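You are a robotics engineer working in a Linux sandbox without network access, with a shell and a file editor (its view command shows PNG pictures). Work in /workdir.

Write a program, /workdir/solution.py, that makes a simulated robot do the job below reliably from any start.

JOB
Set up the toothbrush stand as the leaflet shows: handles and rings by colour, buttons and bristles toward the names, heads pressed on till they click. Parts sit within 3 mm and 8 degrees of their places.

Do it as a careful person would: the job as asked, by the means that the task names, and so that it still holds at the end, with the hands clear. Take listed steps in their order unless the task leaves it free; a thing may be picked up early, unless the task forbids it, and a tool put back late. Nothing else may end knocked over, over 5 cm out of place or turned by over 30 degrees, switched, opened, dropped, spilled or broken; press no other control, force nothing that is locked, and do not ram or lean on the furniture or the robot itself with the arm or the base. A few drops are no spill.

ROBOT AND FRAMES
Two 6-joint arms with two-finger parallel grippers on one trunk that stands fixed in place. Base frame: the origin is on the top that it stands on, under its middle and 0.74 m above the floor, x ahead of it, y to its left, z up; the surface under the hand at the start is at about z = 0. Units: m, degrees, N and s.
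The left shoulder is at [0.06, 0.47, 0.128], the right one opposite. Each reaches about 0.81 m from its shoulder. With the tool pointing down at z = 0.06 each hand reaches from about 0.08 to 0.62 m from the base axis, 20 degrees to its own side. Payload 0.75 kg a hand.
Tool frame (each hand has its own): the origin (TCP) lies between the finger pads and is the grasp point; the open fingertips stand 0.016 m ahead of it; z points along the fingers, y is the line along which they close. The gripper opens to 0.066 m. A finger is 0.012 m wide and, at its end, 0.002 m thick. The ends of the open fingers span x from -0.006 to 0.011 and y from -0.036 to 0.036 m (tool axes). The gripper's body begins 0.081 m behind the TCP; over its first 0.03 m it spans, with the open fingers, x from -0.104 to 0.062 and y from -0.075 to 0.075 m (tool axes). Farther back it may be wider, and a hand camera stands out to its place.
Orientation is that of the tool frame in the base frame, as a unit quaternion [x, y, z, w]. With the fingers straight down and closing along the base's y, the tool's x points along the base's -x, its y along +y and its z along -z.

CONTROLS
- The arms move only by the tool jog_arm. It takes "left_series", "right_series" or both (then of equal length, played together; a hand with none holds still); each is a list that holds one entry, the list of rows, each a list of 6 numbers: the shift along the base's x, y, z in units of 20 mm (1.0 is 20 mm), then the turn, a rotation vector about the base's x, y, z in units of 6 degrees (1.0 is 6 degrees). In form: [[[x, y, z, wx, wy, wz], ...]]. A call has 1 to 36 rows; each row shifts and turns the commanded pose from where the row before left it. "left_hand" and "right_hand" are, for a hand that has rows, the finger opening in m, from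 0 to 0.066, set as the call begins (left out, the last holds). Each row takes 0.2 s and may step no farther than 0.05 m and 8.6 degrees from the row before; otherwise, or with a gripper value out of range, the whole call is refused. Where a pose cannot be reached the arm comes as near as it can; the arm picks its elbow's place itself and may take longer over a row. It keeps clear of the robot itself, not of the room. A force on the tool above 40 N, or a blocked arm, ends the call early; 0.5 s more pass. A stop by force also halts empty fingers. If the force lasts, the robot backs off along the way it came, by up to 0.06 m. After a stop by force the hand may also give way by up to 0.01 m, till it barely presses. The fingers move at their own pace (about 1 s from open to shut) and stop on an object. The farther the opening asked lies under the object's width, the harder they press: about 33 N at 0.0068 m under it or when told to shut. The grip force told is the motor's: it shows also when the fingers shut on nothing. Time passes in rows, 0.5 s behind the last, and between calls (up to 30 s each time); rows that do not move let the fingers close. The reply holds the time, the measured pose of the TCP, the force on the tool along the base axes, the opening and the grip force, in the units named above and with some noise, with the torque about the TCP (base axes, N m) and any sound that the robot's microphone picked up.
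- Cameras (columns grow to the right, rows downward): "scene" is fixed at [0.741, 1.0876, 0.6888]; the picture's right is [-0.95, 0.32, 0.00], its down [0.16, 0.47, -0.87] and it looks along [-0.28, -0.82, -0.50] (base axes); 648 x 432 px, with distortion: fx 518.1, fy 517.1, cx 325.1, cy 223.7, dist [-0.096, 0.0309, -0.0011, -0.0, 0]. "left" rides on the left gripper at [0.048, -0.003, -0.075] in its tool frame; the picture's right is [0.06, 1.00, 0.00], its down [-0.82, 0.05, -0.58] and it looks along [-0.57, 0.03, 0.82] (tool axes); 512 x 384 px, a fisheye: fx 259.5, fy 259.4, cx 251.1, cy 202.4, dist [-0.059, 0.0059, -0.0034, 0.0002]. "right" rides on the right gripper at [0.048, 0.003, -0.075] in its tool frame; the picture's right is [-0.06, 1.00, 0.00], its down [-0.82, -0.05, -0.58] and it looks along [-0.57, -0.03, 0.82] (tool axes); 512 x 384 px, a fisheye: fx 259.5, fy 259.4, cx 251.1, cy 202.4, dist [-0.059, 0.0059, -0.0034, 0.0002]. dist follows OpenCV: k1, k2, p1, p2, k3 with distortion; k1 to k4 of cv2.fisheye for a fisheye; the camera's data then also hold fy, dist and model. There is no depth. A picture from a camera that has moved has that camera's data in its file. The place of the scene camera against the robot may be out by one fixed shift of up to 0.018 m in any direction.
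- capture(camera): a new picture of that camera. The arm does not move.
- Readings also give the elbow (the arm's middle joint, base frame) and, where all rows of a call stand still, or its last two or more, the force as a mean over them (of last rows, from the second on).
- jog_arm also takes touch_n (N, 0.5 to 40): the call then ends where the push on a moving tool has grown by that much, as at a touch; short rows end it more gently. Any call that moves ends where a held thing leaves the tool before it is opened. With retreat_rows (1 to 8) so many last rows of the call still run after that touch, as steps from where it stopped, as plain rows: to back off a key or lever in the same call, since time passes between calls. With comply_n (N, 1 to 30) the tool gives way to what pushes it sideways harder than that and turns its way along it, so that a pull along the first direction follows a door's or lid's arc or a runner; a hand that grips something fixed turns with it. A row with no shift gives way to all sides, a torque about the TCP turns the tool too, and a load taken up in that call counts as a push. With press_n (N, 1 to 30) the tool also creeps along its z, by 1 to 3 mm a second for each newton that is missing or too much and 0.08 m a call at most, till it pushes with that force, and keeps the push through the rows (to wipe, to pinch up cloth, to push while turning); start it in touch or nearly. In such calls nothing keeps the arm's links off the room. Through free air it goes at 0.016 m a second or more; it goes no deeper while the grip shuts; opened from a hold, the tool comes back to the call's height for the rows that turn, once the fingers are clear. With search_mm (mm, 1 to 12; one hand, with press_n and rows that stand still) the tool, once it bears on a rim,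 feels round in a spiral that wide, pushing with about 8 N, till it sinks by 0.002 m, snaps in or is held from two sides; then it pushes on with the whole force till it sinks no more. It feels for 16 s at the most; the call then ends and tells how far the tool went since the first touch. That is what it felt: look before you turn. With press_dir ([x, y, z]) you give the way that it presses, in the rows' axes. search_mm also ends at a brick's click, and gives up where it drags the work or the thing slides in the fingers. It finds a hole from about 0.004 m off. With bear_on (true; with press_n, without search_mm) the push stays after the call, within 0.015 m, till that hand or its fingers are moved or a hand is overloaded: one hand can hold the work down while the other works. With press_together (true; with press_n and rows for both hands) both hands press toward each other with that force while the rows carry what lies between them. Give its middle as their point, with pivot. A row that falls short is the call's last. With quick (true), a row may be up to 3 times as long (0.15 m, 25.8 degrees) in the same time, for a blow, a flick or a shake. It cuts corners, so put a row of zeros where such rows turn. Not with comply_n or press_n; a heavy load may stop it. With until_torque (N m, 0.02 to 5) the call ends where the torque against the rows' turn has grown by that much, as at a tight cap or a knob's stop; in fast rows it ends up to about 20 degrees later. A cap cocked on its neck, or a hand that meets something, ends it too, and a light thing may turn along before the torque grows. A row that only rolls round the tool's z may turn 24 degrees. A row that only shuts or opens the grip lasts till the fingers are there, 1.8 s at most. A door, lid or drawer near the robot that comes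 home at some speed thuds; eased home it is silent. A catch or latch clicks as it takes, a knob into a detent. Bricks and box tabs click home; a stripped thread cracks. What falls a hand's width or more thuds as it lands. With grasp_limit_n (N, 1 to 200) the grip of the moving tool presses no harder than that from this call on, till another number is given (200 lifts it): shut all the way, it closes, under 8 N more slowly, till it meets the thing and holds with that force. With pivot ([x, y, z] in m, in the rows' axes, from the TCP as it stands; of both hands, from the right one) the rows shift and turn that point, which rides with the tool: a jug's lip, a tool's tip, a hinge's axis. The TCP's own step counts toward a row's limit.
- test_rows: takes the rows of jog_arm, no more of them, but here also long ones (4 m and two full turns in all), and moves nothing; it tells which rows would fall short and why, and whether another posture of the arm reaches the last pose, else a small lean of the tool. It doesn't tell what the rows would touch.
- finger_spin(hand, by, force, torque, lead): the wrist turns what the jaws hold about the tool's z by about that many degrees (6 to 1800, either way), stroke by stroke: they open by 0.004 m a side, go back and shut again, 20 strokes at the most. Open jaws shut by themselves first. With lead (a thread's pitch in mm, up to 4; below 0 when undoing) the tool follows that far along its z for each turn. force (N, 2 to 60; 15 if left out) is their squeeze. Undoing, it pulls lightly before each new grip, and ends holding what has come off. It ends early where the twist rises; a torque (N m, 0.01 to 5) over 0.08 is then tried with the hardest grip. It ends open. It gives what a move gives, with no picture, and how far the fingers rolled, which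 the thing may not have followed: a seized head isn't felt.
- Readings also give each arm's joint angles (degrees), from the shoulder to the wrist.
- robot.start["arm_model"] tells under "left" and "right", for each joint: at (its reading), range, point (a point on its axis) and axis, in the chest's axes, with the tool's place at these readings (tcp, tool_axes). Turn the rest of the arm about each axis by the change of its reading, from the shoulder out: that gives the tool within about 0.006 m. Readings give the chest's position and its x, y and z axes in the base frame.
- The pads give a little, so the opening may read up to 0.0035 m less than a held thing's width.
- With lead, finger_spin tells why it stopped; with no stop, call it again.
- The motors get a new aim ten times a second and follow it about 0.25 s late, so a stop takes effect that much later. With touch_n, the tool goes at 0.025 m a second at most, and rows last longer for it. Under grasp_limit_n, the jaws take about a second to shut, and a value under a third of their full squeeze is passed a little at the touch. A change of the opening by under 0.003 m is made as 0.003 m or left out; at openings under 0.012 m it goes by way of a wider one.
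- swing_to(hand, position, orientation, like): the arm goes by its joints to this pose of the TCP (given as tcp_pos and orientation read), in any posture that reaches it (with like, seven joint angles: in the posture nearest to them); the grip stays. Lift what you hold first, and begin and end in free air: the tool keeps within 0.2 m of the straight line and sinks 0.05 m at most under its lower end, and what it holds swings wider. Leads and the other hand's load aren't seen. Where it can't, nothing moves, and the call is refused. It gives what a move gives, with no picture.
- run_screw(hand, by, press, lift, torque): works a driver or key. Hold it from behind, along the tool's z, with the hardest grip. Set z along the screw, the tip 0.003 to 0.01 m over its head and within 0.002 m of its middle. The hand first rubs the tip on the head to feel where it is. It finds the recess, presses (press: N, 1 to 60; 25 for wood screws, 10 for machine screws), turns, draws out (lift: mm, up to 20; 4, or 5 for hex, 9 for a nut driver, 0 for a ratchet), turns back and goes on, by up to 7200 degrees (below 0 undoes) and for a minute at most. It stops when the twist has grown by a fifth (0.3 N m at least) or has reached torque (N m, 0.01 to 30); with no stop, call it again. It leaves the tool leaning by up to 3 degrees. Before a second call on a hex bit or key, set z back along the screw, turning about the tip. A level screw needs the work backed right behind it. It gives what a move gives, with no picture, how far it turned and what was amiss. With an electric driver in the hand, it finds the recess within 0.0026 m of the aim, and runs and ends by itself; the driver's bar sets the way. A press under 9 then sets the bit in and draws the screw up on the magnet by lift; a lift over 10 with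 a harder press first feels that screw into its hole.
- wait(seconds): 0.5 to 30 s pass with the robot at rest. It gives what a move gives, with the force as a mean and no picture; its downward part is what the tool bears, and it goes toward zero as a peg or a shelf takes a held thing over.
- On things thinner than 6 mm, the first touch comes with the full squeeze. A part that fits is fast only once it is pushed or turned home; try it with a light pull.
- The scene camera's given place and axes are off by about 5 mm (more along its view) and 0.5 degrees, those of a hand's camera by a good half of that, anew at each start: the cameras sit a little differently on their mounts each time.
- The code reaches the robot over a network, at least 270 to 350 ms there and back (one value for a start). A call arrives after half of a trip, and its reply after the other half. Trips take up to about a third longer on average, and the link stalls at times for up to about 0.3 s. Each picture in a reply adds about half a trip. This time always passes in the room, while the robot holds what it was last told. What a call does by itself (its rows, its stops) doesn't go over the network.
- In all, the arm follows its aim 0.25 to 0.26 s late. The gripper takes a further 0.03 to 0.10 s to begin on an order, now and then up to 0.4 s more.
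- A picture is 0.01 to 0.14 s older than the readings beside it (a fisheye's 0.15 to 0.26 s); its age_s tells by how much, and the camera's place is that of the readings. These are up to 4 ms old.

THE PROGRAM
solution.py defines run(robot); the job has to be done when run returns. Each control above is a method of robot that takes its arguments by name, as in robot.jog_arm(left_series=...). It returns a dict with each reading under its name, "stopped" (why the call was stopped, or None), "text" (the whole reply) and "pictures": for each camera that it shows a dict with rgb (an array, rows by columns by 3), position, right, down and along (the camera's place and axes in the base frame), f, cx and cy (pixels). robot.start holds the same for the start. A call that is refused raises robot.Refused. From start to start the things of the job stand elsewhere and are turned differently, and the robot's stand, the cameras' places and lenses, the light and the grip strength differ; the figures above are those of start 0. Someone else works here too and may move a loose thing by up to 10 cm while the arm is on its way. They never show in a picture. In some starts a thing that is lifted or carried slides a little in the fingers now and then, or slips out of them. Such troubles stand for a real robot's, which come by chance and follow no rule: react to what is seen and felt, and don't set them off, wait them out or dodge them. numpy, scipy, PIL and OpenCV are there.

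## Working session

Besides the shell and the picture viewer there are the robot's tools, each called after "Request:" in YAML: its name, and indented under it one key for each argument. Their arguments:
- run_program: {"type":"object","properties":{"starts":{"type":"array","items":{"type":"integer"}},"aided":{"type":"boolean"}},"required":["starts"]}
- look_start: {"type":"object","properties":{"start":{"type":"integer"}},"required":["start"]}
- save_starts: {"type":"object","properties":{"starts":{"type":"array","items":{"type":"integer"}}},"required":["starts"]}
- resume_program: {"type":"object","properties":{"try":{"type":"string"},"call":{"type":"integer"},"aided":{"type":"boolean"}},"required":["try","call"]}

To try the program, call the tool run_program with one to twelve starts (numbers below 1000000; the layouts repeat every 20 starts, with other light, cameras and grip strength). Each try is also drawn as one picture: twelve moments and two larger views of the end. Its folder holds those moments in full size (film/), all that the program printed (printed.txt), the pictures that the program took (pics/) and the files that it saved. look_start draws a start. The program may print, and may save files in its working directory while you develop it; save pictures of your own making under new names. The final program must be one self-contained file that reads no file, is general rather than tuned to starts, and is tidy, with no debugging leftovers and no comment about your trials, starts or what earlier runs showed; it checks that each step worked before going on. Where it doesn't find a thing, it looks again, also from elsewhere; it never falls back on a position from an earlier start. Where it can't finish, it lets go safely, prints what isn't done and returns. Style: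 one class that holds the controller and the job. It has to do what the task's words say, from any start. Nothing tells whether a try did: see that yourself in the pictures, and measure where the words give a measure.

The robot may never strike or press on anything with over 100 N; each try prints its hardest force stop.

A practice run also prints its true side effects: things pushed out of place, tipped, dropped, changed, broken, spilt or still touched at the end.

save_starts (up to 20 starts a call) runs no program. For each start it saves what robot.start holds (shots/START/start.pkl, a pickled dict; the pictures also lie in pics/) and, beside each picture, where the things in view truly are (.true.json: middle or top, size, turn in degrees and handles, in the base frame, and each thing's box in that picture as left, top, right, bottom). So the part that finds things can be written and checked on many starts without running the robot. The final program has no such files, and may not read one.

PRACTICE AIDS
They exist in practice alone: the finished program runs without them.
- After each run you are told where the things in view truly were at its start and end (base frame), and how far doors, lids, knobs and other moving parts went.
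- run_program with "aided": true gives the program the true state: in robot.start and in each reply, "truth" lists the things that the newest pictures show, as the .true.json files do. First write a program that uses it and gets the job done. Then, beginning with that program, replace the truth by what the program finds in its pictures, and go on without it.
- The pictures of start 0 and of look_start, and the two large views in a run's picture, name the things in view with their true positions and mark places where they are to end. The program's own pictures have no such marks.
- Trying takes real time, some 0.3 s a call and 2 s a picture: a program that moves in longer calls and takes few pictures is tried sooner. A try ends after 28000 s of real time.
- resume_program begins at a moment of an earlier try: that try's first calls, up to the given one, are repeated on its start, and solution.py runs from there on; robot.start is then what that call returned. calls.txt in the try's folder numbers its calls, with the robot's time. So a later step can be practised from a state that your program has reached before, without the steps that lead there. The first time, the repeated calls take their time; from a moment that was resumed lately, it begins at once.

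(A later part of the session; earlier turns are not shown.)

```bash
cd /workdir && cat src/20_shapes.py
```

```text
# ---------------------------------------------------------------- the parts
# A part's frame has its origin in the middle of its foot and z along its axis.
# Buttons, bristles and the names on the stand face its -y.

COLOURS = ('teal', 'blue', 'pink', 'yellow')
HOLE_X = np.array([-0.125, -0.070, -0.015, 0.040, 0.112])
HOLE_RADIUS = np.array([0.0144, 0.0144, 0.0144, 0.0144, 0.0244])
HOLE_FLOOR = 0.010
SLABS = {'stand': np.array([0.32, 0.08, 0.03]), 'block': np.array([0.056, 0.25, 0.024]),
         'board': np.array([0.11, 0.25, 0.012])}
SHOULDER_Z = 0.118
SHAFT_TOP = 0.148
RING_HEIGHT = 0.008
HEAD_SEAT = 0.126

# Profiles (radius, height) of the round parts, walked with the material on the left.
PROFILES = {kind: np.array(profile) / 1000 for kind, profile in {
    'handle': [[0, 0], [13.8, 0], [13.8, 98], [9.7, 118], [4.6, 118], [4.6, 126], [1.75, 126], [1.75, 147.5], [0, 148]],
    'ring': [[5.8, 0], [9, 0], [9, 8], [5.8, 8], [5.8, 0]],
    'head': [[0, 0], [6.5, 0], [6.5, 6], [3.2, 42], [2.8, 56], [0, 56]],
    'cup': [[0, 0], [23.5, 0], [27, 75], [25, 75], [22, 4], [0, 4]]}.items()}
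# The plate and the bristles of a head, as boxes with rounded edges: middle, half size, rounding.
BRUSH = [(np.array([0, 0, 68]) / 1000, np.array([5.5, 2.5, 12]) / 1000, 0.0015),
         (np.array([0, -6.5, 68]) / 1000, np.array([4.7, 5, 10.5]) / 1000, 0.0005)]

# Edges of a finger that stand out in the hand camera; y counts outward from half the opening.
FINGER_EDGES = np.array([[[7.0, 0, 15.5], [-0.3, 0, 15.5]], [[-2.3, 0.2, 13.5], [-25.1, 6.6, -48.6]],
                         [[9.0, 3.6, 11.9], [16.4, 19.9, -25.5]]]) / 1000
FINGER_HULLS = [np.array(hull) / 1000 for hull in (
    [[8.3, 0, 15.5], [-1.6, 0, 15.5], [8.3, 2, 15.5], [-30, 7.5, -60], [19, 26, -39], [19, 6, -42], [-20, 35, -60]],
    [[19, 6, -42], [29, 7, -50], [29, 24, -50], [19, 30, -40], [29, 7, -60], [29, 40, -66], [-22, 8, -64],
     [-22, 8, -80], [29, 7, -80], [29, 45, -80]])]
PAD = np.array([0.0033, 0.0, 0.0155])


def stroke(a, b, step):
    """Points about a step apart along a straight edge, with its direction."""
    a, b = np.asarray(a, float), np.asarray(b, float)
    n = int(np.clip(np.linalg.norm(b - a) / step, 2, 40))
    return a + (b - a) * ((np.arange(n) + 0.5) / n)[:, None], np.tile(unit(b - a), (n, 1))


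def hoop(radius, z, step):
    """Points about a step apart round a circle on the z axis, with their radial directions."""
    n = int(np.clip(2 * np.pi * radius / step, 10, 48))
    a = (np.arange(n) + 0.5) * 2 * np.pi / n
    radial = np.c_[np.cos(a), np.sin(a), 0 * a]
    return radius * radial + z * UP, radial


def gather(pieces):
    """Joins (points, directions, outward directions, kind of edge) into one outline."""
    if not pieces:
        return np.zeros((0, 3)), np.zeros((0, 3)), np.zeros((0, 3)), np.zeros(0)
    return tuple(np.concatenate([np.broadcast_to(p[i], p[0].shape if i < 3 else len(p[0])) for p in pieces])
                 for i in range(4))


def inside_profile(profile, points):
    """Whether points lie within the round part with this profile."""
    r, z = np.hypot(points[..., 0], points[..., 1]), points[..., 2]
    inside = np.zeros(r.shape, bool)
    for (r0, z0), (r1, z1) in zip(profile[:-1], profile[1:]):
        if z0 != z1:
            inside ^= ((z0 > z) != (z1 > z)) & (r < r0 + (z - z0) * (r1 - r0) / (z1 - z0))
    return inside


def round_outline(profile, eye, step, creases=()):
    """The outline of a round part seen from eye: kind 1 for its silhouette, 0 for a crease."""
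    edge = np.diff(profile, axis=0)
    normals = unit(np.c_[edge[:, 1], -edge[:, 0]])
    distance, bearing = max(np.hypot(eye[0], eye[1]), 1e-6), np.arctan2(eye[1], eye[0])
    pieces = []
    for i, (nr, nz) in enumerate(normals):
        (r0, z0), (r1, z1) = profile[i], profile[i + 1]
        grazing = (nr * r0 - nz * (eye[2] - z0)) / (nr * distance) if nr > 0.5 else 2
        for side in (-1, 1) if abs(grazing) < 0.97 else ():
            radial = about(2, bearing + side * np.arccos(grazing))[:, 0]
            pieces.append(stroke(r0 * radial + z0 * UP, r1 * radial + z1 * UP, step) + (nr * radial + nz * UP, 1))
        if r0 == 0:
            continue
        points, radial = hoop(r0, z0, step)
        faces = [n[0] * radial + n[1] * UP for n in (normals[i - 1], normals[i])]
        seen = [(face * unit(eye - points)).sum(1) > 0 for face in faces]
        convex = edge[i - 1, 0] * edge[i, 1] - edge[i - 1, 1] * edge[i, 0] > 0
        for kind, keep in ((1, (seen[0] != seen[1]) & convex), (0, seen[0] & seen[1] & (i in creases))):
            pieces.append((points[keep], np.cross(UP, radial[keep]), (faces[0] + faces[1])[keep], kind))
    return pieces


def box_outline(middle, half, rounding, eye, step):
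    """The silhouette of a box with rounded edges."""
    core, pieces = half - rounding, []
    for i, j, k in ((0, 1, 2), (1, 2, 0), (2, 0, 1)):
        for sj, sk in ((-1, -1), (-1, 1), (1, -1), (1, 1)):
            along, out_j, out_k = np.eye(3)[[i, j, k]] * [[1], [sj], [sk]]
            centre = middle + core * (out_j + out_k)
            if ((eye - centre) @ out_j > 0) != ((eye - centre) @ out_k > 0):
                outward = unit(np.cross(along, eye - centre))
                outward *= np.sign(outward @ (out_j + out_k))
                centre = centre + rounding * outward
                pieces.append(stroke(centre - core * along, centre + core * along, step) + (outward, 1))
    return pieces


def inside_part(kind, points):
    inside = inside_profile(PROFILES[kind], points)
    for middle, half, rounding in BRUSH if kind == 'head' else ():
        inside |= np.linalg.norm(np.maximum(np.abs(points - middle) - half + rounding, 0), axis=-1) < rounding
    return inside


def slab_outline(kind, eye, step):
    """The edges of a slab's top that show against the table, and the rims of the stand's holes."""
    size = SLABS[kind]
    corners = np.array([[-1, -1], [1, -1], [1, 1], [-1, 1]]) * size[:2] / 2
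    pieces = []
    for a, b in zip(corners, np.roll(corners, -1, 0)):
        outward = np.r_[unit(a + b), 0]
        facing = outward @ (eye - np.r_[a, 0]) > 0
        z = 0 if facing and kind != 'stand' else size[2]
        pieces.append(stroke(np.r_[a, z], np.r_[b, z], step) + (outward, 0 if facing and kind == 'stand' else 1))
    for x, radius in zip(HOLE_X, HOLE_RADIUS) if kind == 'stand' else ():
        points, radial = hoop(radius, size[2], step)
        pieces.append((points + [x, 0, 0], np.cross(UP, radial), -radial, 2))
    return gather(pieces)


def finger_outline(opening):
    pieces = []
    for side in (-1, 1):
        for (a, b), step, outward in zip(FINGER_EDGES, (0.001, 0.0025, 0.002), (UP, (-1, -1, 0), (1, 1, 0))):
            ends = (np.array([a, b]) + [0, opening / 2, 0]) * [1, side, 1]
            pieces.append(stroke(ends[0], ends[1], step) + (np.array(outward) * [1, side, 1], 3))
    return gather(pieces)


def outline(kind, eye, step):
    if kind in SLABS:
        return slab_outline(kind, eye, step)
    pieces = round_outline(PROFILES[kind], eye, step, {'handle': (4,), 'ring': (3,), 'cup': (3,)}.get(kind, ()))
    for box in BRUSH if kind == 'head' else ():
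        pieces += box_outline(*box, eye, step)
    points, along, outward, kinds = gather(pieces)
    sight = unit(eye - points)[:, None] * np.r_[-np.geomspace(0.0008, 0.03, 10), np.geomspace(0.0008, 0.12, 16)][:, None]
    blocked = inside_part(kind, (points + 0.0002 * unit(outward))[:, None] + sight)
    clear = ~blocked[:, 10:].any(1) & ~(blocked[:, :10].any(1) & (kind == 'head'))
    return points[clear], along[clear], outward[clear], kinds[clear]


def find_edges(image, uv, normals, reach, polarity):
    """How far along each normal the best edge lies, and how strong it is."""
    t = np.arange(-reach - 1.5, reach + 1.51, 0.5)
    across = normals[:, None, None] * t[:, None, None]
    beside = normals[:, None, None, ::-1] * [-1, 1] * np.array([-1, 0, 1])[:, None]
    slope = 2 * ndimage.gaussian_filter1d(sample(image, uv[:, None, None] + across + beside).mean(2),
                                          1.3, axis=1, order=1, mode='nearest')
    strength = np.linalg.norm(slope, axis=2) * (slope.sum(2) * polarity[:, None] >= 0)
    peak = np.zeros(strength.shape, bool)
    peak[:, 2:-2] = (strength[:, 2:-2] >= strength[:, 1:-3]) & (strength[:, 2:-2] > strength[:, 3:-1])
    i = np.argmax(np.sqrt(strength) * peak * np.exp(-0.5 * (t / reach) ** 2), 1).clip(1, len(t) - 2)
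    k = np.arange(len(uv))
    a, b, c = strength[k, i - 1], strength[k, i], strength[k, i + 1]
    return t[i] + np.clip(0.25 * (a - c) / np.minimum(a - 2 * b + c, -1e-6), -0.5, 0.5), b * peak[k, i]


def lever(arm):
    """How a nudge about one point shows at another, arm away."""
    M = np.eye(6)
    M[:3, 3:] = np.cross(arm, np.eye(3))
    return M


# ---------------------------------------------------------------- bulk, for keeping clear

FINGER_BALLS = np.array([[0.4, 2, 13.5, 2], [6.2, 2, 13.5, 2], [-1, 3.5, 7, 3], [6.8, 3.5, 7, 3],
                         [-3, 6, -2, 4.5], [7, 6, -2, 4.5], [-5.5, 9.5, -14, 6.5], [7, 9.5, -14, 6.5],
                         [-9, 13.5, -28, 9], [8, 13.5, -28, 9], [-12, 18, -44, 12], [11, 18, -44, 12],
                         [-14, 22, -62, 16], [14, 22, -60, 16]]) / 1000
BODY_BALLS = np.array([[x, y, -97, 20] for x in (-10, 10) for y in (-57, -30, 0, 30, 57)] + [
    [46, 0, -88, 20], [-82, 0, -106, 29], [-46, 0, -120, 22], [0, 0, -135, 36], [0, 0, -168, 35],
    [0, 0, -200, 36]]) / 1000
PART_BALLS = {'handle': [[0, 0, z, 14] for z in range(14, 115, 16)] + [[0, 0, 128, 6], [0, 0, 138, 3], [0, 0, 147, 3]],
              'ring': [[4.5 * np.cos(a), 4.5 * np.sin(a), 4, 5] for a in np.arange(6) * np.pi / 3],
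              'head': [[0, 0, 6, 6.5], [0, 0, 17, 6], [0, 0, 28, 5], [0, 0, 38, 4], [0, 0, 47, 4],
                       [0, -3, 61, 9], [0, -3, 72, 9]],
              'cup': [[x, y, z, 14] for z in (14, 38, 62) for x, y in ((13, 0), (-13, 0), (0, 13), (0, -13),
                                                                      (9, 9), (-9, 9), (9, -9), (-9, -9))]}
PART_BALLS = {kind: np.array(balls) / 1000 for kind, balls in PART_BALLS.items()}
LEAFLET = np.array([[-0.21, -0.0965, 0], [0.21, -0.0965, 0], [0.21, 0.045, 0.265], [-0.21, 0.045, 0.265]])
POST_BALLS = np.array([[0, 0, 0.02, 0.047], [0, 0, 0.06, 0.042]] + [
    [-0.13 * t, 0, 0.07 + 0.53 * t, 0.026] for t in np.linspace(0.05, 1, 20)] + [[-0.1, 0, 0.8, 0.15]])


def tool_balls(opening):
    finger = FINGER_BALLS + [0, opening / 2, 0, 0]
    return np.vstack([finger, finger * [1, -1, 1, 1], BODY_BALLS])


def arm_balls(hand, q):
    """Centres of the balls (35 mm in radius) along the upper arm and the forearm."""
    q = np.asarray(q, float)
    _, elbow, wrist, _ = chain(hand, q)
    t = np.linspace(0, 1, 7)[:, None]
    rising = UPPER_ARM[2] * (about(2, q[..., 0]) @ about(1, q[..., 1]))[..., None, :, 2]
    return np.concatenate([SHOULDER[hand] + rising * t[2:],
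                           elbow[..., None, :] + (wrist - elbow)[..., None, :] * t[:-1]], -2)


def box_distance(points, T, half):
    d = np.abs(carry(inverse(T), points)) - half
    return np.linalg.norm(np.maximum(d, 0), axis=-1) + np.minimum(d.max(-1), 0)


def ball_distance(points, balls):
    flat = points.reshape(-1, 3)
    square = (flat * flat).sum(1)[:, None] - 2 * flat @ balls[:, :3].T + (balls[:, :3] ** 2).sum(1)
    return (np.sqrt(np.maximum(square, 0)) - balls[:, 3]).min(1).reshape(points.shape[:-1])
```

```bash
cd /workdir && cat src/30_filter.py
```

```text
# ---------------------------------------------------------------- the controller and the job

OFFSETS, FLEX, MOUNT, WANDER = slice(0, 6), slice(6, 9), slice(9, 15), slice(15, 21)
FLEXING = [1, 2, 4]
WANDER_SPREAD = np.array([0.0004] * 3 + [0.15 * DEG] * 3)
ARM_SPREAD = np.r_[np.array([1.5, 0.8, 0.8, 3, 2.5, 1.5]) * DEG, np.array([0.05, 0.2, 0.4]) * DEG,
                   [0.004] * 3, [0.35 * DEG] * 3, WANDER_SPREAD]
SAG = np.array([0, 0.13, 0.16, 0.6, 0.5, 0]) * DEG
FRICTION = np.array([0.29, 0.1, 0.45, 0.08, 0.1, 0.36]) * DEG
FRICTION_PER_LOAD = np.array([0, 0.075, 0, 0.2, 0, 0]) * DEG
OPEN = 0.066
BEYOND_TABLE = 0.075


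class ToothbrushJob:
    """Holds the robot, what is known of the table, and the steps of the job.

    One Kalman filter holds the poses of all things together with what is wrong in the readings of
    the arms and in the places of the cameras. Every picture is fitted with the known outlines and
    fed to it, so the arms grow more exact as the work goes on.
    """

    def __init__(self, robot):
        self.robot = robot
        self.reading = robot.start
        self.covariance = np.zeros((0, 0))
        self.things = []
        self.table_ends = [-0.59, 0.59]
        self.arms = {hand: self.new_arm(hand) for hand in HANDS}
        self.scene = Record(error=np.zeros(6), slot=self.new_slot([0.009] * 3 + [0.6 * DEG] * 3))

    # ------------------------------------------------------------ the filter

    def new_slot(self, spread):
        n = len(self.covariance)
        self.covariance = np.pad(self.covariance, (0, len(spread)))
        self.covariance[n:, n:] = np.diag(np.square(spread))
        return slice(n, n + len(spread))

    def new_arm(self, hand):
        read = self.read_pose(hand)
        return Record(error=np.zeros(21), slot=self.new_slot(ARM_SPREAD), q=self.read_joints(hand),
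                      mount=inverse(read) @ self.given_pose(self.robot.start['pictures'][hand]),
                      aim=shifted(read, 0.004 * UP), trim=np.zeros(6), slack=np.zeros(6), stiction=np.ones(6),
                      opening=self.reading[hand + '_gripper_width'], pictured=None, load=None)

    def new_thing(self, kind, T, spread, colour=None):
        thing = Record(kind=kind, colour=colour, T=T, hand=None, done=False, slot=self.new_slot(spread),
                       name=f'{colour} {kind}' if colour else kind)
        self.things.append(thing)
        return thing

    def reset(self, thing, T, spread, hand=None):
        """Gives a thing a new pose; that of a held thing is kept in the tool's frame."""
        thing.T, thing.hand = T, hand
        self.covariance[thing.slot, :] = self.covariance[:, thing.slot] = 0
        self.loosen(thing, spread)

    def loosen(self, thing, spread):
        self.covariance[thing.slot, thing.slot] += np.diag(np.square(spread))

    def correct(self, H, miss):
        """Takes in measurements that are scaled to a spread of one."""
        PH = self.covariance @ H.T
        gain = np.linalg.solve(H @ PH + np.eye(len(miss)), PH.T).T
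        step = gain @ miss
        self.covariance = self.covariance - gain @ PH.T
        self.covariance = (self.covariance + self.covariance.T) / 2
        for owner in (*self.arms.values(), self.scene):
            owner.error = owner.error + step[owner.slot]
        for thing in self.things:
            thing.T = nudged(thing.T, step[thing.slot])

    def joint_error(self, hand, q):
        error = self.arms[hand].error
        total = error[OFFSETS].copy()
        total[FLEXING] += error[FLEX] * self.flex_load(hand, q)
        return total

    @staticmethod
    def flex_load(hand, q):
        return weight_torque(hand, q)[FLEXING] - [8.0, 4.3, 0.0]

    def true_joints(self, hand):
        q = self.arms[hand].q
        return q + self.joint_error(hand, q)

    def tool(self, hand, q=None):
        """Where the tool truly is."""
        arm = self.arms[hand]
        q = arm.q if q is None else q
        return nudged(forward(hand, q + self.joint_error(hand, q)), arm.error[WANDER])

    def tool_slope(self, hand):
        """How the tool's true pose changes with the filter's state."""
        arm = self.arms[hand]
        J = jacobian(hand, self.true_joints(hand))
        slope = np.zeros((6, len(self.covariance)))
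        slope[:, arm.slot] = np.hstack([J, J[:, FLEXING] * self.flex_load(hand, arm.q), np.zeros((6, 6)), np.eye(6)])
        return slope

    def where(self, thing):
        return self.tool(thing.hand) @ thing.T if thing.hand else thing.T

    def thing_slope(self, thing):
        slope = np.zeros((6, len(self.covariance)))
        if thing.hand:
            tool = self.tool(thing.hand)
            slope = lever(tool[:3, :3] @ thing.T[:3, 3]) @ self.tool_slope(thing.hand)
        if thing.slot:
            slope[:, thing.slot] = np.kron(np.eye(2), tool[:3, :3]) if thing.hand else np.eye(6)
        return slope

    def aim_view(self, view):
        """Sets the view's pose from the filter and returns how it changes with the state."""
        if view.name == 'scene':
            view.T = nudged(view.given, self.scene.error)
            slope = np.zeros((6, len(self.covariance)))
            slope[:, self.scene.slot] = np.eye(6)
            return slope
        arm, tool = self.arms[view.name], self.tool(view.name)
        view.T = tool @ nudged(arm.mount, arm.error[MOUNT])
        slope = lever(view.T[:3, 3] - tool[:3, 3]) @ self.tool_slope(view.name)
        slope[:, arm.slot][:, MOUNT] = np.kron(np.eye(2), tool[:3, :3])
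        return slope

    def seeming_slope(self, view, thing):
        """How the pose in which a view shows a thing changes with the state."""
        camera = self.aim_view(view)
        return self.thing_slope(thing) - lever(self.where(thing)[:3, 3] - view.T[:3, 3]) @ camera

    # ------------------------------------------------------------ readings and pictures

    def read_pose(self, hand):
        return pose(self.reading[hand + '_tcp_pos'], Rotation.from_quat(self.reading[hand + '_orientation']).as_matrix())

    def read_joints(self, hand):
        q = np.array(self.reading[hand + '_joint angles'])[[0, 1, 3, 4, 5, 6]] * JOINT_SIGNS[hand] * DEG
        weight = np.array([1e4] * 3 + [1e3] * 3)
        A = np.vstack([jacobian(hand, q) * weight[:, None], 2e3 * np.eye(6)])
        miss = np.r_[gap(forward(hand, q), self.read_pose(hand)) * weight, np.zeros(6)]
        return q + np.linalg.lstsq(A, miss, rcond=None)[0]

    def take_reading(self, reply):
        self.reading = reply
        for hand, arm in self.arms.items():
            arm.q, arm.opening = self.read_joints(hand), reply[hand + '_gripper_width']

    @staticmethod
    def given_pose(picture):
        axes = np.array([picture['right'], picture['down'], picture['along']], float).T
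        return pose(picture['position'], Rotation.from_matrix(axes).as_matrix())

    def capture(self, camera):
        return self.new_view(camera, self.robot.capture(camera=camera)['pictures'][camera])

    def new_view(self, camera, picture):
        view = Record(name=camera, image=np.asarray(picture['rgb'], np.float32), given=self.given_pose(picture),
                      focal=np.array([picture['f'], picture.get('fy', picture['f'])]),
                      centre=np.array([picture['cx'], picture['cy']]), fisheye=picture.get('model') == 'fisheye',
                      dist=np.array(picture.get('dist', np.zeros(5)), float))
        if camera in self.arms:
            arm = self.arms[camera]
            arm.q = joints_near(camera, view.given @ inverse(arm.mount), arm.q, 0.01)
            kept = 0 if arm.pictured is None else np.exp(-np.linalg.norm(arm.q - arm.pictured) / 0.4 - 0.02)
            wander = np.arange(len(self.covariance))[arm.slot][WANDER]
            arm.error[WANDER] *= kept
            self.covariance[wander, :] *= kept
            self.covariance[:, wander] *= kept
            self.covariance[wander, wander] += (1 - kept ** 2) * WANDER_SPREAD ** 2
            arm.pictured = arm.q
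        self.aim_view(view)
        view.blocked = self.robot_mask(view)
        return view

    def robot_mask(self, view):
        """Pixels that show the robot or nothing."""
        mask = np.zeros(view.image.shape[:2], np.uint8)
        mask[:2] = mask[-2:] = mask[:, :2] = mask[:, -2:] = 1
        balls = [POST_BALLS] + [self.robot_balls(hand) for hand in HANDS if hand != view.name]
        self.draw_balls(mask, view, np.vstack(balls))
        if view.name in self.arms:
            tool = self.tool(view.name)
            for hull in FINGER_HULLS:
                for side in (-1, 1):
                    corners = carry(tool, (hull + [0, self.arms[view.name].opening / 2, 0]) * [1, side, 1])
                    self.draw_hull(mask, view, corners)
            rim = cv2.blur(view.image.max(2), (5, 5)) < 12
            count, labels = cv2.connectedComponents(rim.astype(np.uint8))
            mask |= rim & np.isin(labels, labels[[0, 0, -1, -1], [0, -1, 0, -1]])
        return cv2.dilate(mask, np.ones((5, 5), np.uint8))

    @staticmethod
    def draw_hull(mask, view, corners):
        t = np.linspace(0, 1, 4)[:, None, None, None]
        uv = project(view, (corners[:, None] * t + corners * (1 - t)).reshape(-1, 3))
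        cv2.fillConvexPoly(mask, cv2.convexHull(np.round(uv * 8).astype(np.int32)), 1, shift=3)

    @staticmethod
    def draw_balls(mask, view, balls):
        local = carry(inverse(view.T), balls[:, :3])
        distance = np.linalg.norm(local, axis=1)
        ahead = local[:, 2] > (0.15 if view.fisheye else 0.6) * distance
        for uv, radius in zip(pixels(view, local[ahead]), balls[ahead, 3] / distance[ahead] * view.focal[0]):
            cv2.circle(mask, (int(uv[0] * 8), int(uv[1] * 8)), int(min(radius, 400) * 8.6), 1, -1, shift=3)

    def robot_balls(self, hand):
        balls = tool_balls(self.arms[hand].opening)
        links = arm_balls(hand, self.true_joints(hand))
        base = np.array([[0, 0, -0.09, 0.075], [0, 0, -0.04, 0.062], [0, 0, 0, 0.055], [-0.13, 0, -0.1, 0.065]])
        return np.vstack([np.c_[carry(self.tool(hand), balls[:, :3]), balls[:, 3]],
                          np.c_[links, np.full(len(links), 0.035)], base + np.r_[SHOULDER[hand], 0]])

    def balls_of(self, thing):
        balls = PART_BALLS[thing.kind]
        return np.c_[carry(self.where(thing), balls[:, :3]), balls[:, 3]]

    def hidden_mask(self, view, thing):
        """Pixels where something may stand in front of this thing."""
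        mask, eye = view.blocked.copy(), view.T[:3, 3]
        far = np.linalg.norm((self.where(thing)[:3, 3] - eye)[:2])
        for other in self.things:
            if other is not thing and other.kind in PART_BALLS:
                if thing.kind in SLABS or np.linalg.norm((self.where(other)[:3, 3] - eye)[:2]) < far - 0.015:
                    self.draw_balls(mask, view, self.balls_of(other))
        return mask

    # ------------------------------------------------------------ fitting outlines

    def fit(self, view, thing, T, prior, start=None):
        """Fits a thing's outline to the edges in a view, from near pose T whose covariance is prior."""
        blocked = self.hidden_mask(view, thing) if thing.slot else np.zeros_like(view.blocked)
        firm = np.zeros((7, 7))
        firm[:6, :6], firm[6, 6] = np.linalg.inv(prior + 1e-10 * np.eye(6)), 0.2 ** -2
        x = np.r_[np.zeros(6) if start is None else start, 0]
        for reach in (7, 5, 4, 3, 2, 2):
            now = nudged(T, x[:6])
            eye = carry(inverse(now), view.T[:3, 3])
            if thing.slot:
                step = 2.5 * np.linalg.norm(eye) / view.focal[0]
                points, along, outward, kinds = outline(thing.kind, eye, step)
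            else:
                points, along, outward, kinds = finger_outline(self.arms[thing.hand].opening)
            points, along, outward = carry(now, points), along @ now[:3, :3].T, outward @ now[:3, :3].T
            uv = project(view, points)
            slope = (project(view, points[:, None] + 1e-5 * np.eye(3)) - uv[:, None]) / 1e-5
            normals = unit(np.einsum('ni,nij->nj', along, slope)[:, ::-1] * [1, -1])
            pull = np.einsum('nij,nj->ni', slope, normals)
            sign = np.where((pull * outward).sum(1) < 0, -1, 1)[:, None]
            shown = (sample(1 - blocked.astype(np.float32), uv) > 0.9) & self.exposed(thing, points, view.T[:3, 3])
            if shown.sum() < 12:
                return None
            uv, normals, pull, kinds = uv[shown], (normals * sign)[shown], (pull * sign)[shown], kinds[shown]
            J = np.c_[pull, np.cross(points[shown] - now[:3, 3], pull), kinds > 0]
            miss, strength = find_edges(view.image, uv, normals, reach, (kinds == 3) * 1.0 - (kinds == 2))
            miss = miss - x[6] * J[:, 6]
            trust = np.clip(strength / 8 - 0.25, 0, 1) / 0.4 ** 2
            step = np.zeros(7)
            for _ in range(4):
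                weight = trust / (1 + ((miss - J @ step) / (0.25 * reach)) ** 2) ** 2
                step = np.linalg.solve(J.T @ (J * weight[:, None]) + firm, J.T @ (weight * miss) - firm @ x)
            x = x + step
        miss = miss - J @ step
        info = J.T @ (J * weight[:, None])
        pulled = J.T @ (weight * (miss + J @ x))
        grow = info[:6, 6] / (info[6, 6] + firm[6, 6])
        good = (np.abs(miss) < 0.8) & (strength > 3)
        return Record(nudge=x[:6], info=info[:6, :6] - np.outer(grow, info[6, :6]), pull=pulled[:6] - grow * pulled[6],
                      support=good.mean(), count=good.sum(), uv=uv + normals * miss[:, None], good=good)

    def exposed(self, thing, points, eye):
        """Which of these points of a thing are not sunk in a slab or hidden behind its edge."""
        free = np.ones(len(points), bool)
        for slab in self.things if thing.kind in PROFILES else ():
            if slab.kind in SLABS:
                top = SLABS[slab.kind][2]
                low = points[:, 2] < top - 0.0015
                through = points + (eye - points) * ((top - points[:, 2]) / np.maximum(eye[2] - points[:, 2], 1e-3))[:, None]
                for place in (points, through):
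                    free &= ~(low & (np.abs(carry(inverse(slab.T), place)[:, :2]) < SLABS[slab.kind][:2] / 2).all(1))
        return free

    def absorb(self, view, thing, fit, limit=None):
        """Feeds a fit to the filter, unless it is more at odds with it than limit."""
        slope = self.seeming_slope(view, thing)
        size = 0.02 * np.linalg.norm(fit.nudge[:3]) + 0.003 * np.linalg.norm(fit.nudge[3:])
        distance = np.linalg.norm(self.where(thing)[:3, 3] - view.T[:3, 3])
        floor = np.square([0.0001 + 0.0004 * distance + size] * 3 + [0.06 * DEG + 5 * size] * 3)
        soften = np.linalg.inv(np.eye(6) + fit.info * floor)
        scale = np.array([1e-3] * 3 + [1e-2] * 3)
        values, vectors = np.linalg.eigh(soften @ fit.info * np.outer(scale, scale))
        root, vectors = np.sqrt(values[values > 1e-4]), vectors[:, values > 1e-4]
        H, miss = (vectors * root).T / scale @ slope, vectors.T @ (soften @ fit.pull * scale) / root
        fit.odds = miss @ np.linalg.solve(H @ self.covariance @ H.T + np.eye(len(miss)), miss)
        if limit and fit.odds > limit:
            return False
        self.correct(H, miss)
        self.aim_view(view)
        return True

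    def fit_fingers(self, view):
        """Finds how the camera sits on its hand from the edges of the fingers."""
        fingers = Record(kind='fingers', hand=view.name, T=np.eye(4), slot=None)
        slope = self.seeming_slope(view, fingers)
        prior, tool = slope @ self.covariance @ slope.T, self.tool(view.name)
        unsure = np.trace(prior[:3, :3]) > 0.002 ** 2
        starts = [np.r_[tool[:3, :3] @ [x, y, z], 0, 0, 0] for x in (-0.004, 0, 0.004) for y in (-0.004, 0, 0.004)
                  for z in (-0.005, 0, 0.005)] if unsure else [None]
        fits = [fit for fit in (self.fit(view, fingers, tool, prior, start) for start in starts) if fit]
        best = max(fits, key=lambda fit: fit.count, default=None)
        found = bool(best) and best.support > 0.7 and self.absorb(view, fingers, best, 60)
        view.blocked = self.robot_mask(view)
        return found
```

```bash
cd /workdir && cat src/50_motion.py
```

```text
    # ------------------------------------------------------------ keeping clear

    def clearance(self, hand, q, opening, load=None, skip=(), apart=False):
        """The least distance from the arm in postures q to anything else.

        load is (kind, pose in the tool's frame) of what it carries. With apart, the fingertips'
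        distance from the table and the slabs is left to the caller's choice of grasp.
        """
        q = np.atleast_2d(q)
        balls = tool_balls(opening)
        tips = np.flatnonzero(balls[:, 2] > -0.02) if apart else []
        if load:
            balls = np.vstack([balls, np.c_[carry(load[1], PART_BALLS[load[0]][:, :3]), PART_BALLS[load[0]][:, 3]]])
        links = arm_balls(hand, q)
        points = np.concatenate([carry(forward(hand, q), balls[:, :3]), links], 1)
        radii = np.r_[balls[:, 3], np.full(links.shape[1], 0.035)]
        ground = points[..., 2].copy()
        others = [POST_BALLS, self.robot_balls(HANDS[hand == 'left']) + [0, 0, 0, 0.01]]
        room = np.minimum(points[..., 1] - self.table_ends[0], self.table_ends[1] - points[..., 1]) + BEYOND_TABLE
        for thing in self.things:
            if any(thing is skipped for skipped in skip) or thing.hand == hand:
                continue
            if thing.kind in SLABS:
                ground = np.minimum(ground, box_distance(points, thing.T, SLABS[thing.kind] * [0.5, 0.5, 1]))
            elif thing.kind == 'leaflet':
                board = pose(LEAFLET.mean(0), about(0, np.arctan2(0.265, 0.1415)))
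                room = np.minimum(room, box_distance(points, thing.T @ board, [0.215, 0.155, 0.008]))
                room = np.minimum(room, box_distance(points, thing.T, [0.21, 0.097, 0.004]))
            else:
                others.append(self.balls_of(thing))
        ground[:, tips] += 0.006
        room = np.minimum(np.minimum(room, ground), ball_distance(points, np.vstack(others)))
        own = np.vstack([self.robot_balls(hand)[-4:]])
        tool = points[:, :len(balls)]
        upper = np.linalg.norm(tool[:, :, None] - links[:, None, :5], axis=-1).min(-1) - 0.035
        plate = np.hypot(np.maximum(np.linalg.norm(tool[..., :2] - SHOULDER[hand][:2], axis=-1) - 0.105, 0),
                         np.maximum(tool[..., 2] - 0.012, 0))
        room[:, :len(balls)] = np.min([room[:, :len(balls)], ball_distance(tool, own), upper, plate], 0)
        return np.nan_to_num((room - radii).min(1), nan=-1)

    @staticmethod
    def ease(q):
        """How far postures are from the joints' ends, the stretched arm and the straight wrist."""
        low = np.maximum(JOINT_RANGE[0] + 6 * DEG, np.array([-180, -180, 24, -180, 14, -180]) * DEG)
        high = JOINT_RANGE[1] - np.array([6, 5, 8, 6, 6, 6]) * DEG
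        return np.nan_to_num(np.minimum(q - low, high - q).min(-1), nan=-1)

    def load_of(self, hand):
        thing = self.arms[hand].load
        return (thing.kind, thing.T) if thing else None

    def route(self, hand, goal):
        """Postures that lead from here to the posture goal through free air."""
        start, opening, load = self.true_joints(hand), self.arms[hand].opening, self.load_of(hand)
        ends = self.clearance(hand, [start, goal], opening, load)
        weights = np.array([0.5, 0.5, 0.35, 0.12, 0.15, 0.06])

        def through(corners):
            legs = [np.linspace(a, b, int(np.linalg.norm((b - a) * weights) / 0.012) + 2)[1:]
                    for a, b in zip([start] + corners, corners + [goal])]
            return np.vstack(legs)

        def shortfall(path):
            gone = np.cumsum(np.linalg.norm(np.diff(np.vstack([start, path]), axis=0) * weights, axis=1))
            wanted = np.minimum(np.minimum(ends[0] - 0.003 + 0.15 * gone, ends[1] - 0.003 + 0.15 * (gone[-1] - gone)), 0.03)
            return (wanted - self.clearance(hand, path, opening, load)).max()

        def raised(q, lift):
            for inward in (0, 0.4, 0.8, 1.2):
                T = forward(hand, q)
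                back = unit((SHOULDER[hand] - T[:3, 3]) * [1, 1, 0])
                above = backward(hand, shifted(T, lift * (UP + inward * back)))
                if self.ease(above) > -4 * DEG:
                    return [above]
            return []

        options = [raised(start, a) * (a > 0) + raised(goal, b) * (b > 0) for a, b in (
            (0, 0), (0.05, 0), (0, 0.05), (0.05, 0.05), (0.12, 0.05), (0.05, 0.12), (0.12, 0.12), (0.2, 0.1),
            (0.1, 0.2), (0.2, 0.2), (0.28, 0.28))]
        random = np.random.default_rng(0)
        for _ in range(150):
            middle = start + (goal - start) * random.uniform(0, 1, 6)
            middle[1:3] = random.uniform([-50, 45], [15, 100]) * DEG
            middle[4] = random.uniform(30, 100) * DEG
            options.append(raised(start, random.uniform(0.02, 0.15)) + [middle] + raised(goal, random.uniform(0.02, 0.15)))
        best = (0.012, None)
        for corners in options:
            path = through(corners)
            lacking = shortfall(path)
            if lacking <= 0:
                return path
            if lacking < best[0] and self.clearance(hand, path, opening, load).min() > min(0.006, ends.min() - 0.003):
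                best = (lacking, path)
        if best[1] is None:
            raise Setback('no free way for the ' + hand + ' arm')
        return best[1]

    # ------------------------------------------------------------ moving

    def lead(self, hand, q):
        """How far the command must lie from posture q against its weight, and against friction."""
        torque = weight_torque(hand, q)
        return -SAG * torque, self.arms[hand].stiction * (FRICTION + FRICTION_PER_LOAD * np.abs(torque))

    def send(self, hand, aims, pace=0.04, rest=2, **options):
        """Plays commanded poses as rows, no row longer than pace."""
        arm, rows = self.arms[hand], []
        for aim in aims:
            d = gap(arm.aim, aim)
            n = int(max(np.linalg.norm(d[:3]) / pace, np.linalg.norm(d[3:]) / (8 * DEG))) + 1
            rows += [(d / n / np.array([0.02] * 3 + [6 * DEG] * 3)).tolist()] * n
            arm.aim = aim
        rows += [[0.0] * 6] * rest
        for i in range(0, len(rows), 36):
            self.take_reading(self.robot.jog_arm(**{hand + '_series': [rows[i:i + 36]]}, **options))
            if self.reading['stopped']:
                arm.aim, arm.slack = self.read_pose(hand), np.zeros(6)
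                return False
        return True

    def follow(self, hand, path, pace=0.04, touching=False, push=np.zeros(6), **options):
        """Leads the joints along true postures, making up for their sag and their friction.

        push is a further offset of the command. Unless the tool is touching something, what the
        joints then fall short by is learnt for the next move.
        """
        arm = self.arms[hand]
        before, old_slack = arm.q, arm.slack
        last, slack, aims = arm.q, arm.slack, []
        for true in path:
            q = true - self.joint_error(hand, true)
            sag, friction = self.lead(hand, q)
            moving = np.abs(q - last) > 0.015 * DEG
            slack = np.where(moving, np.sign(q - last), slack)
            command = q + sag + friction * slack + arm.trim + push
            aims.append(forward(hand, command))
            last = np.where(moving, q, last)
        if not self.send(hand, aims, pace, **options):
            raise Setback(f'the {hand} arm was stopped: {self.reading["stopped"]}')
        arm.slack = slack
        if not touching:
            short = q - arm.q
            if np.abs(short).max() > 8 * DEG:
                arm.aim, arm.trim = shifted(self.read_pose(hand), 0.004 * UP), np.zeros(6)
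                raise Setback(f'the {hand} arm did not arrive')
            reversed_ = (slack * old_slack < 0) & (np.abs(q - before).max() < 6 * DEG)
            lesson = np.clip(short * slack / (2 * friction), -0.25, 0.25)
            arm.stiction = np.clip(arm.stiction * (1 + 0.4 * lesson * reversed_), 0.4, 1.8)
            arm.trim = arm.trim + short + (friction - self.lead(hand, q)[1]) * slack

    def posture_for(self, hand, T):
        """The true posture near the present one that puts the tool at T."""
        return joints_near(hand, nudged(T, -self.arms[hand].error[WANDER]), self.true_joints(hand))

    def line(self, hand, T, step=0.004, **options):
        """Moves the tool straight to T."""
        here = self.tool(hand)
        d = gap(here, T)
        n = int(max(np.linalg.norm(d[:3]) / step, np.linalg.norm(d[3:]) / (2 * DEG))) + 1
        parts = np.r_[0.1 / n, np.arange(1, n + 1) / n] if n > 1 else [1.0]
        self.follow(hand, [self.posture_for(hand, nudged(here, d * part)) for part in parts], **options)

    def settle(self, hand, T, point=PAD, tolerance=0.0004, tries=5):
        """Brings the tool to T, till the given point of it is level with its place within tolerance."""
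        for _ in range(tries):
            miss = carry(T, point) - carry(self.tool(hand), point)
            if np.linalg.norm(miss * [1, 1, 0.5]) < tolerance and np.linalg.norm(gap(self.tool(hand), T)[3:]) < 0.8 * DEG:
                return True
            self.line(hand, T)
        return False

    def travel(self, hand, T):
        goal = backward(hand, T)
        if self.ease(goal) < -5 * DEG:
            raise Setback(f'out of the {hand} arm\'s reach')
        self.go_to_posture(hand, goal)

    def go_to_posture(self, hand, goal):
        path = self.route(hand, goal)
        keep = np.unique(np.r_[np.arange(1, len(path), 2), len(path) - 2, len(path) - 1].clip(0))
        self.follow(hand, path[keep], rest=3)

    def fingers(self, hand, opening, force=200):
        self.send(hand, [], rest=6, grasp_limit_n=force, **{hand + '_hand': float(np.clip(opening, 0, OPEN))})
```

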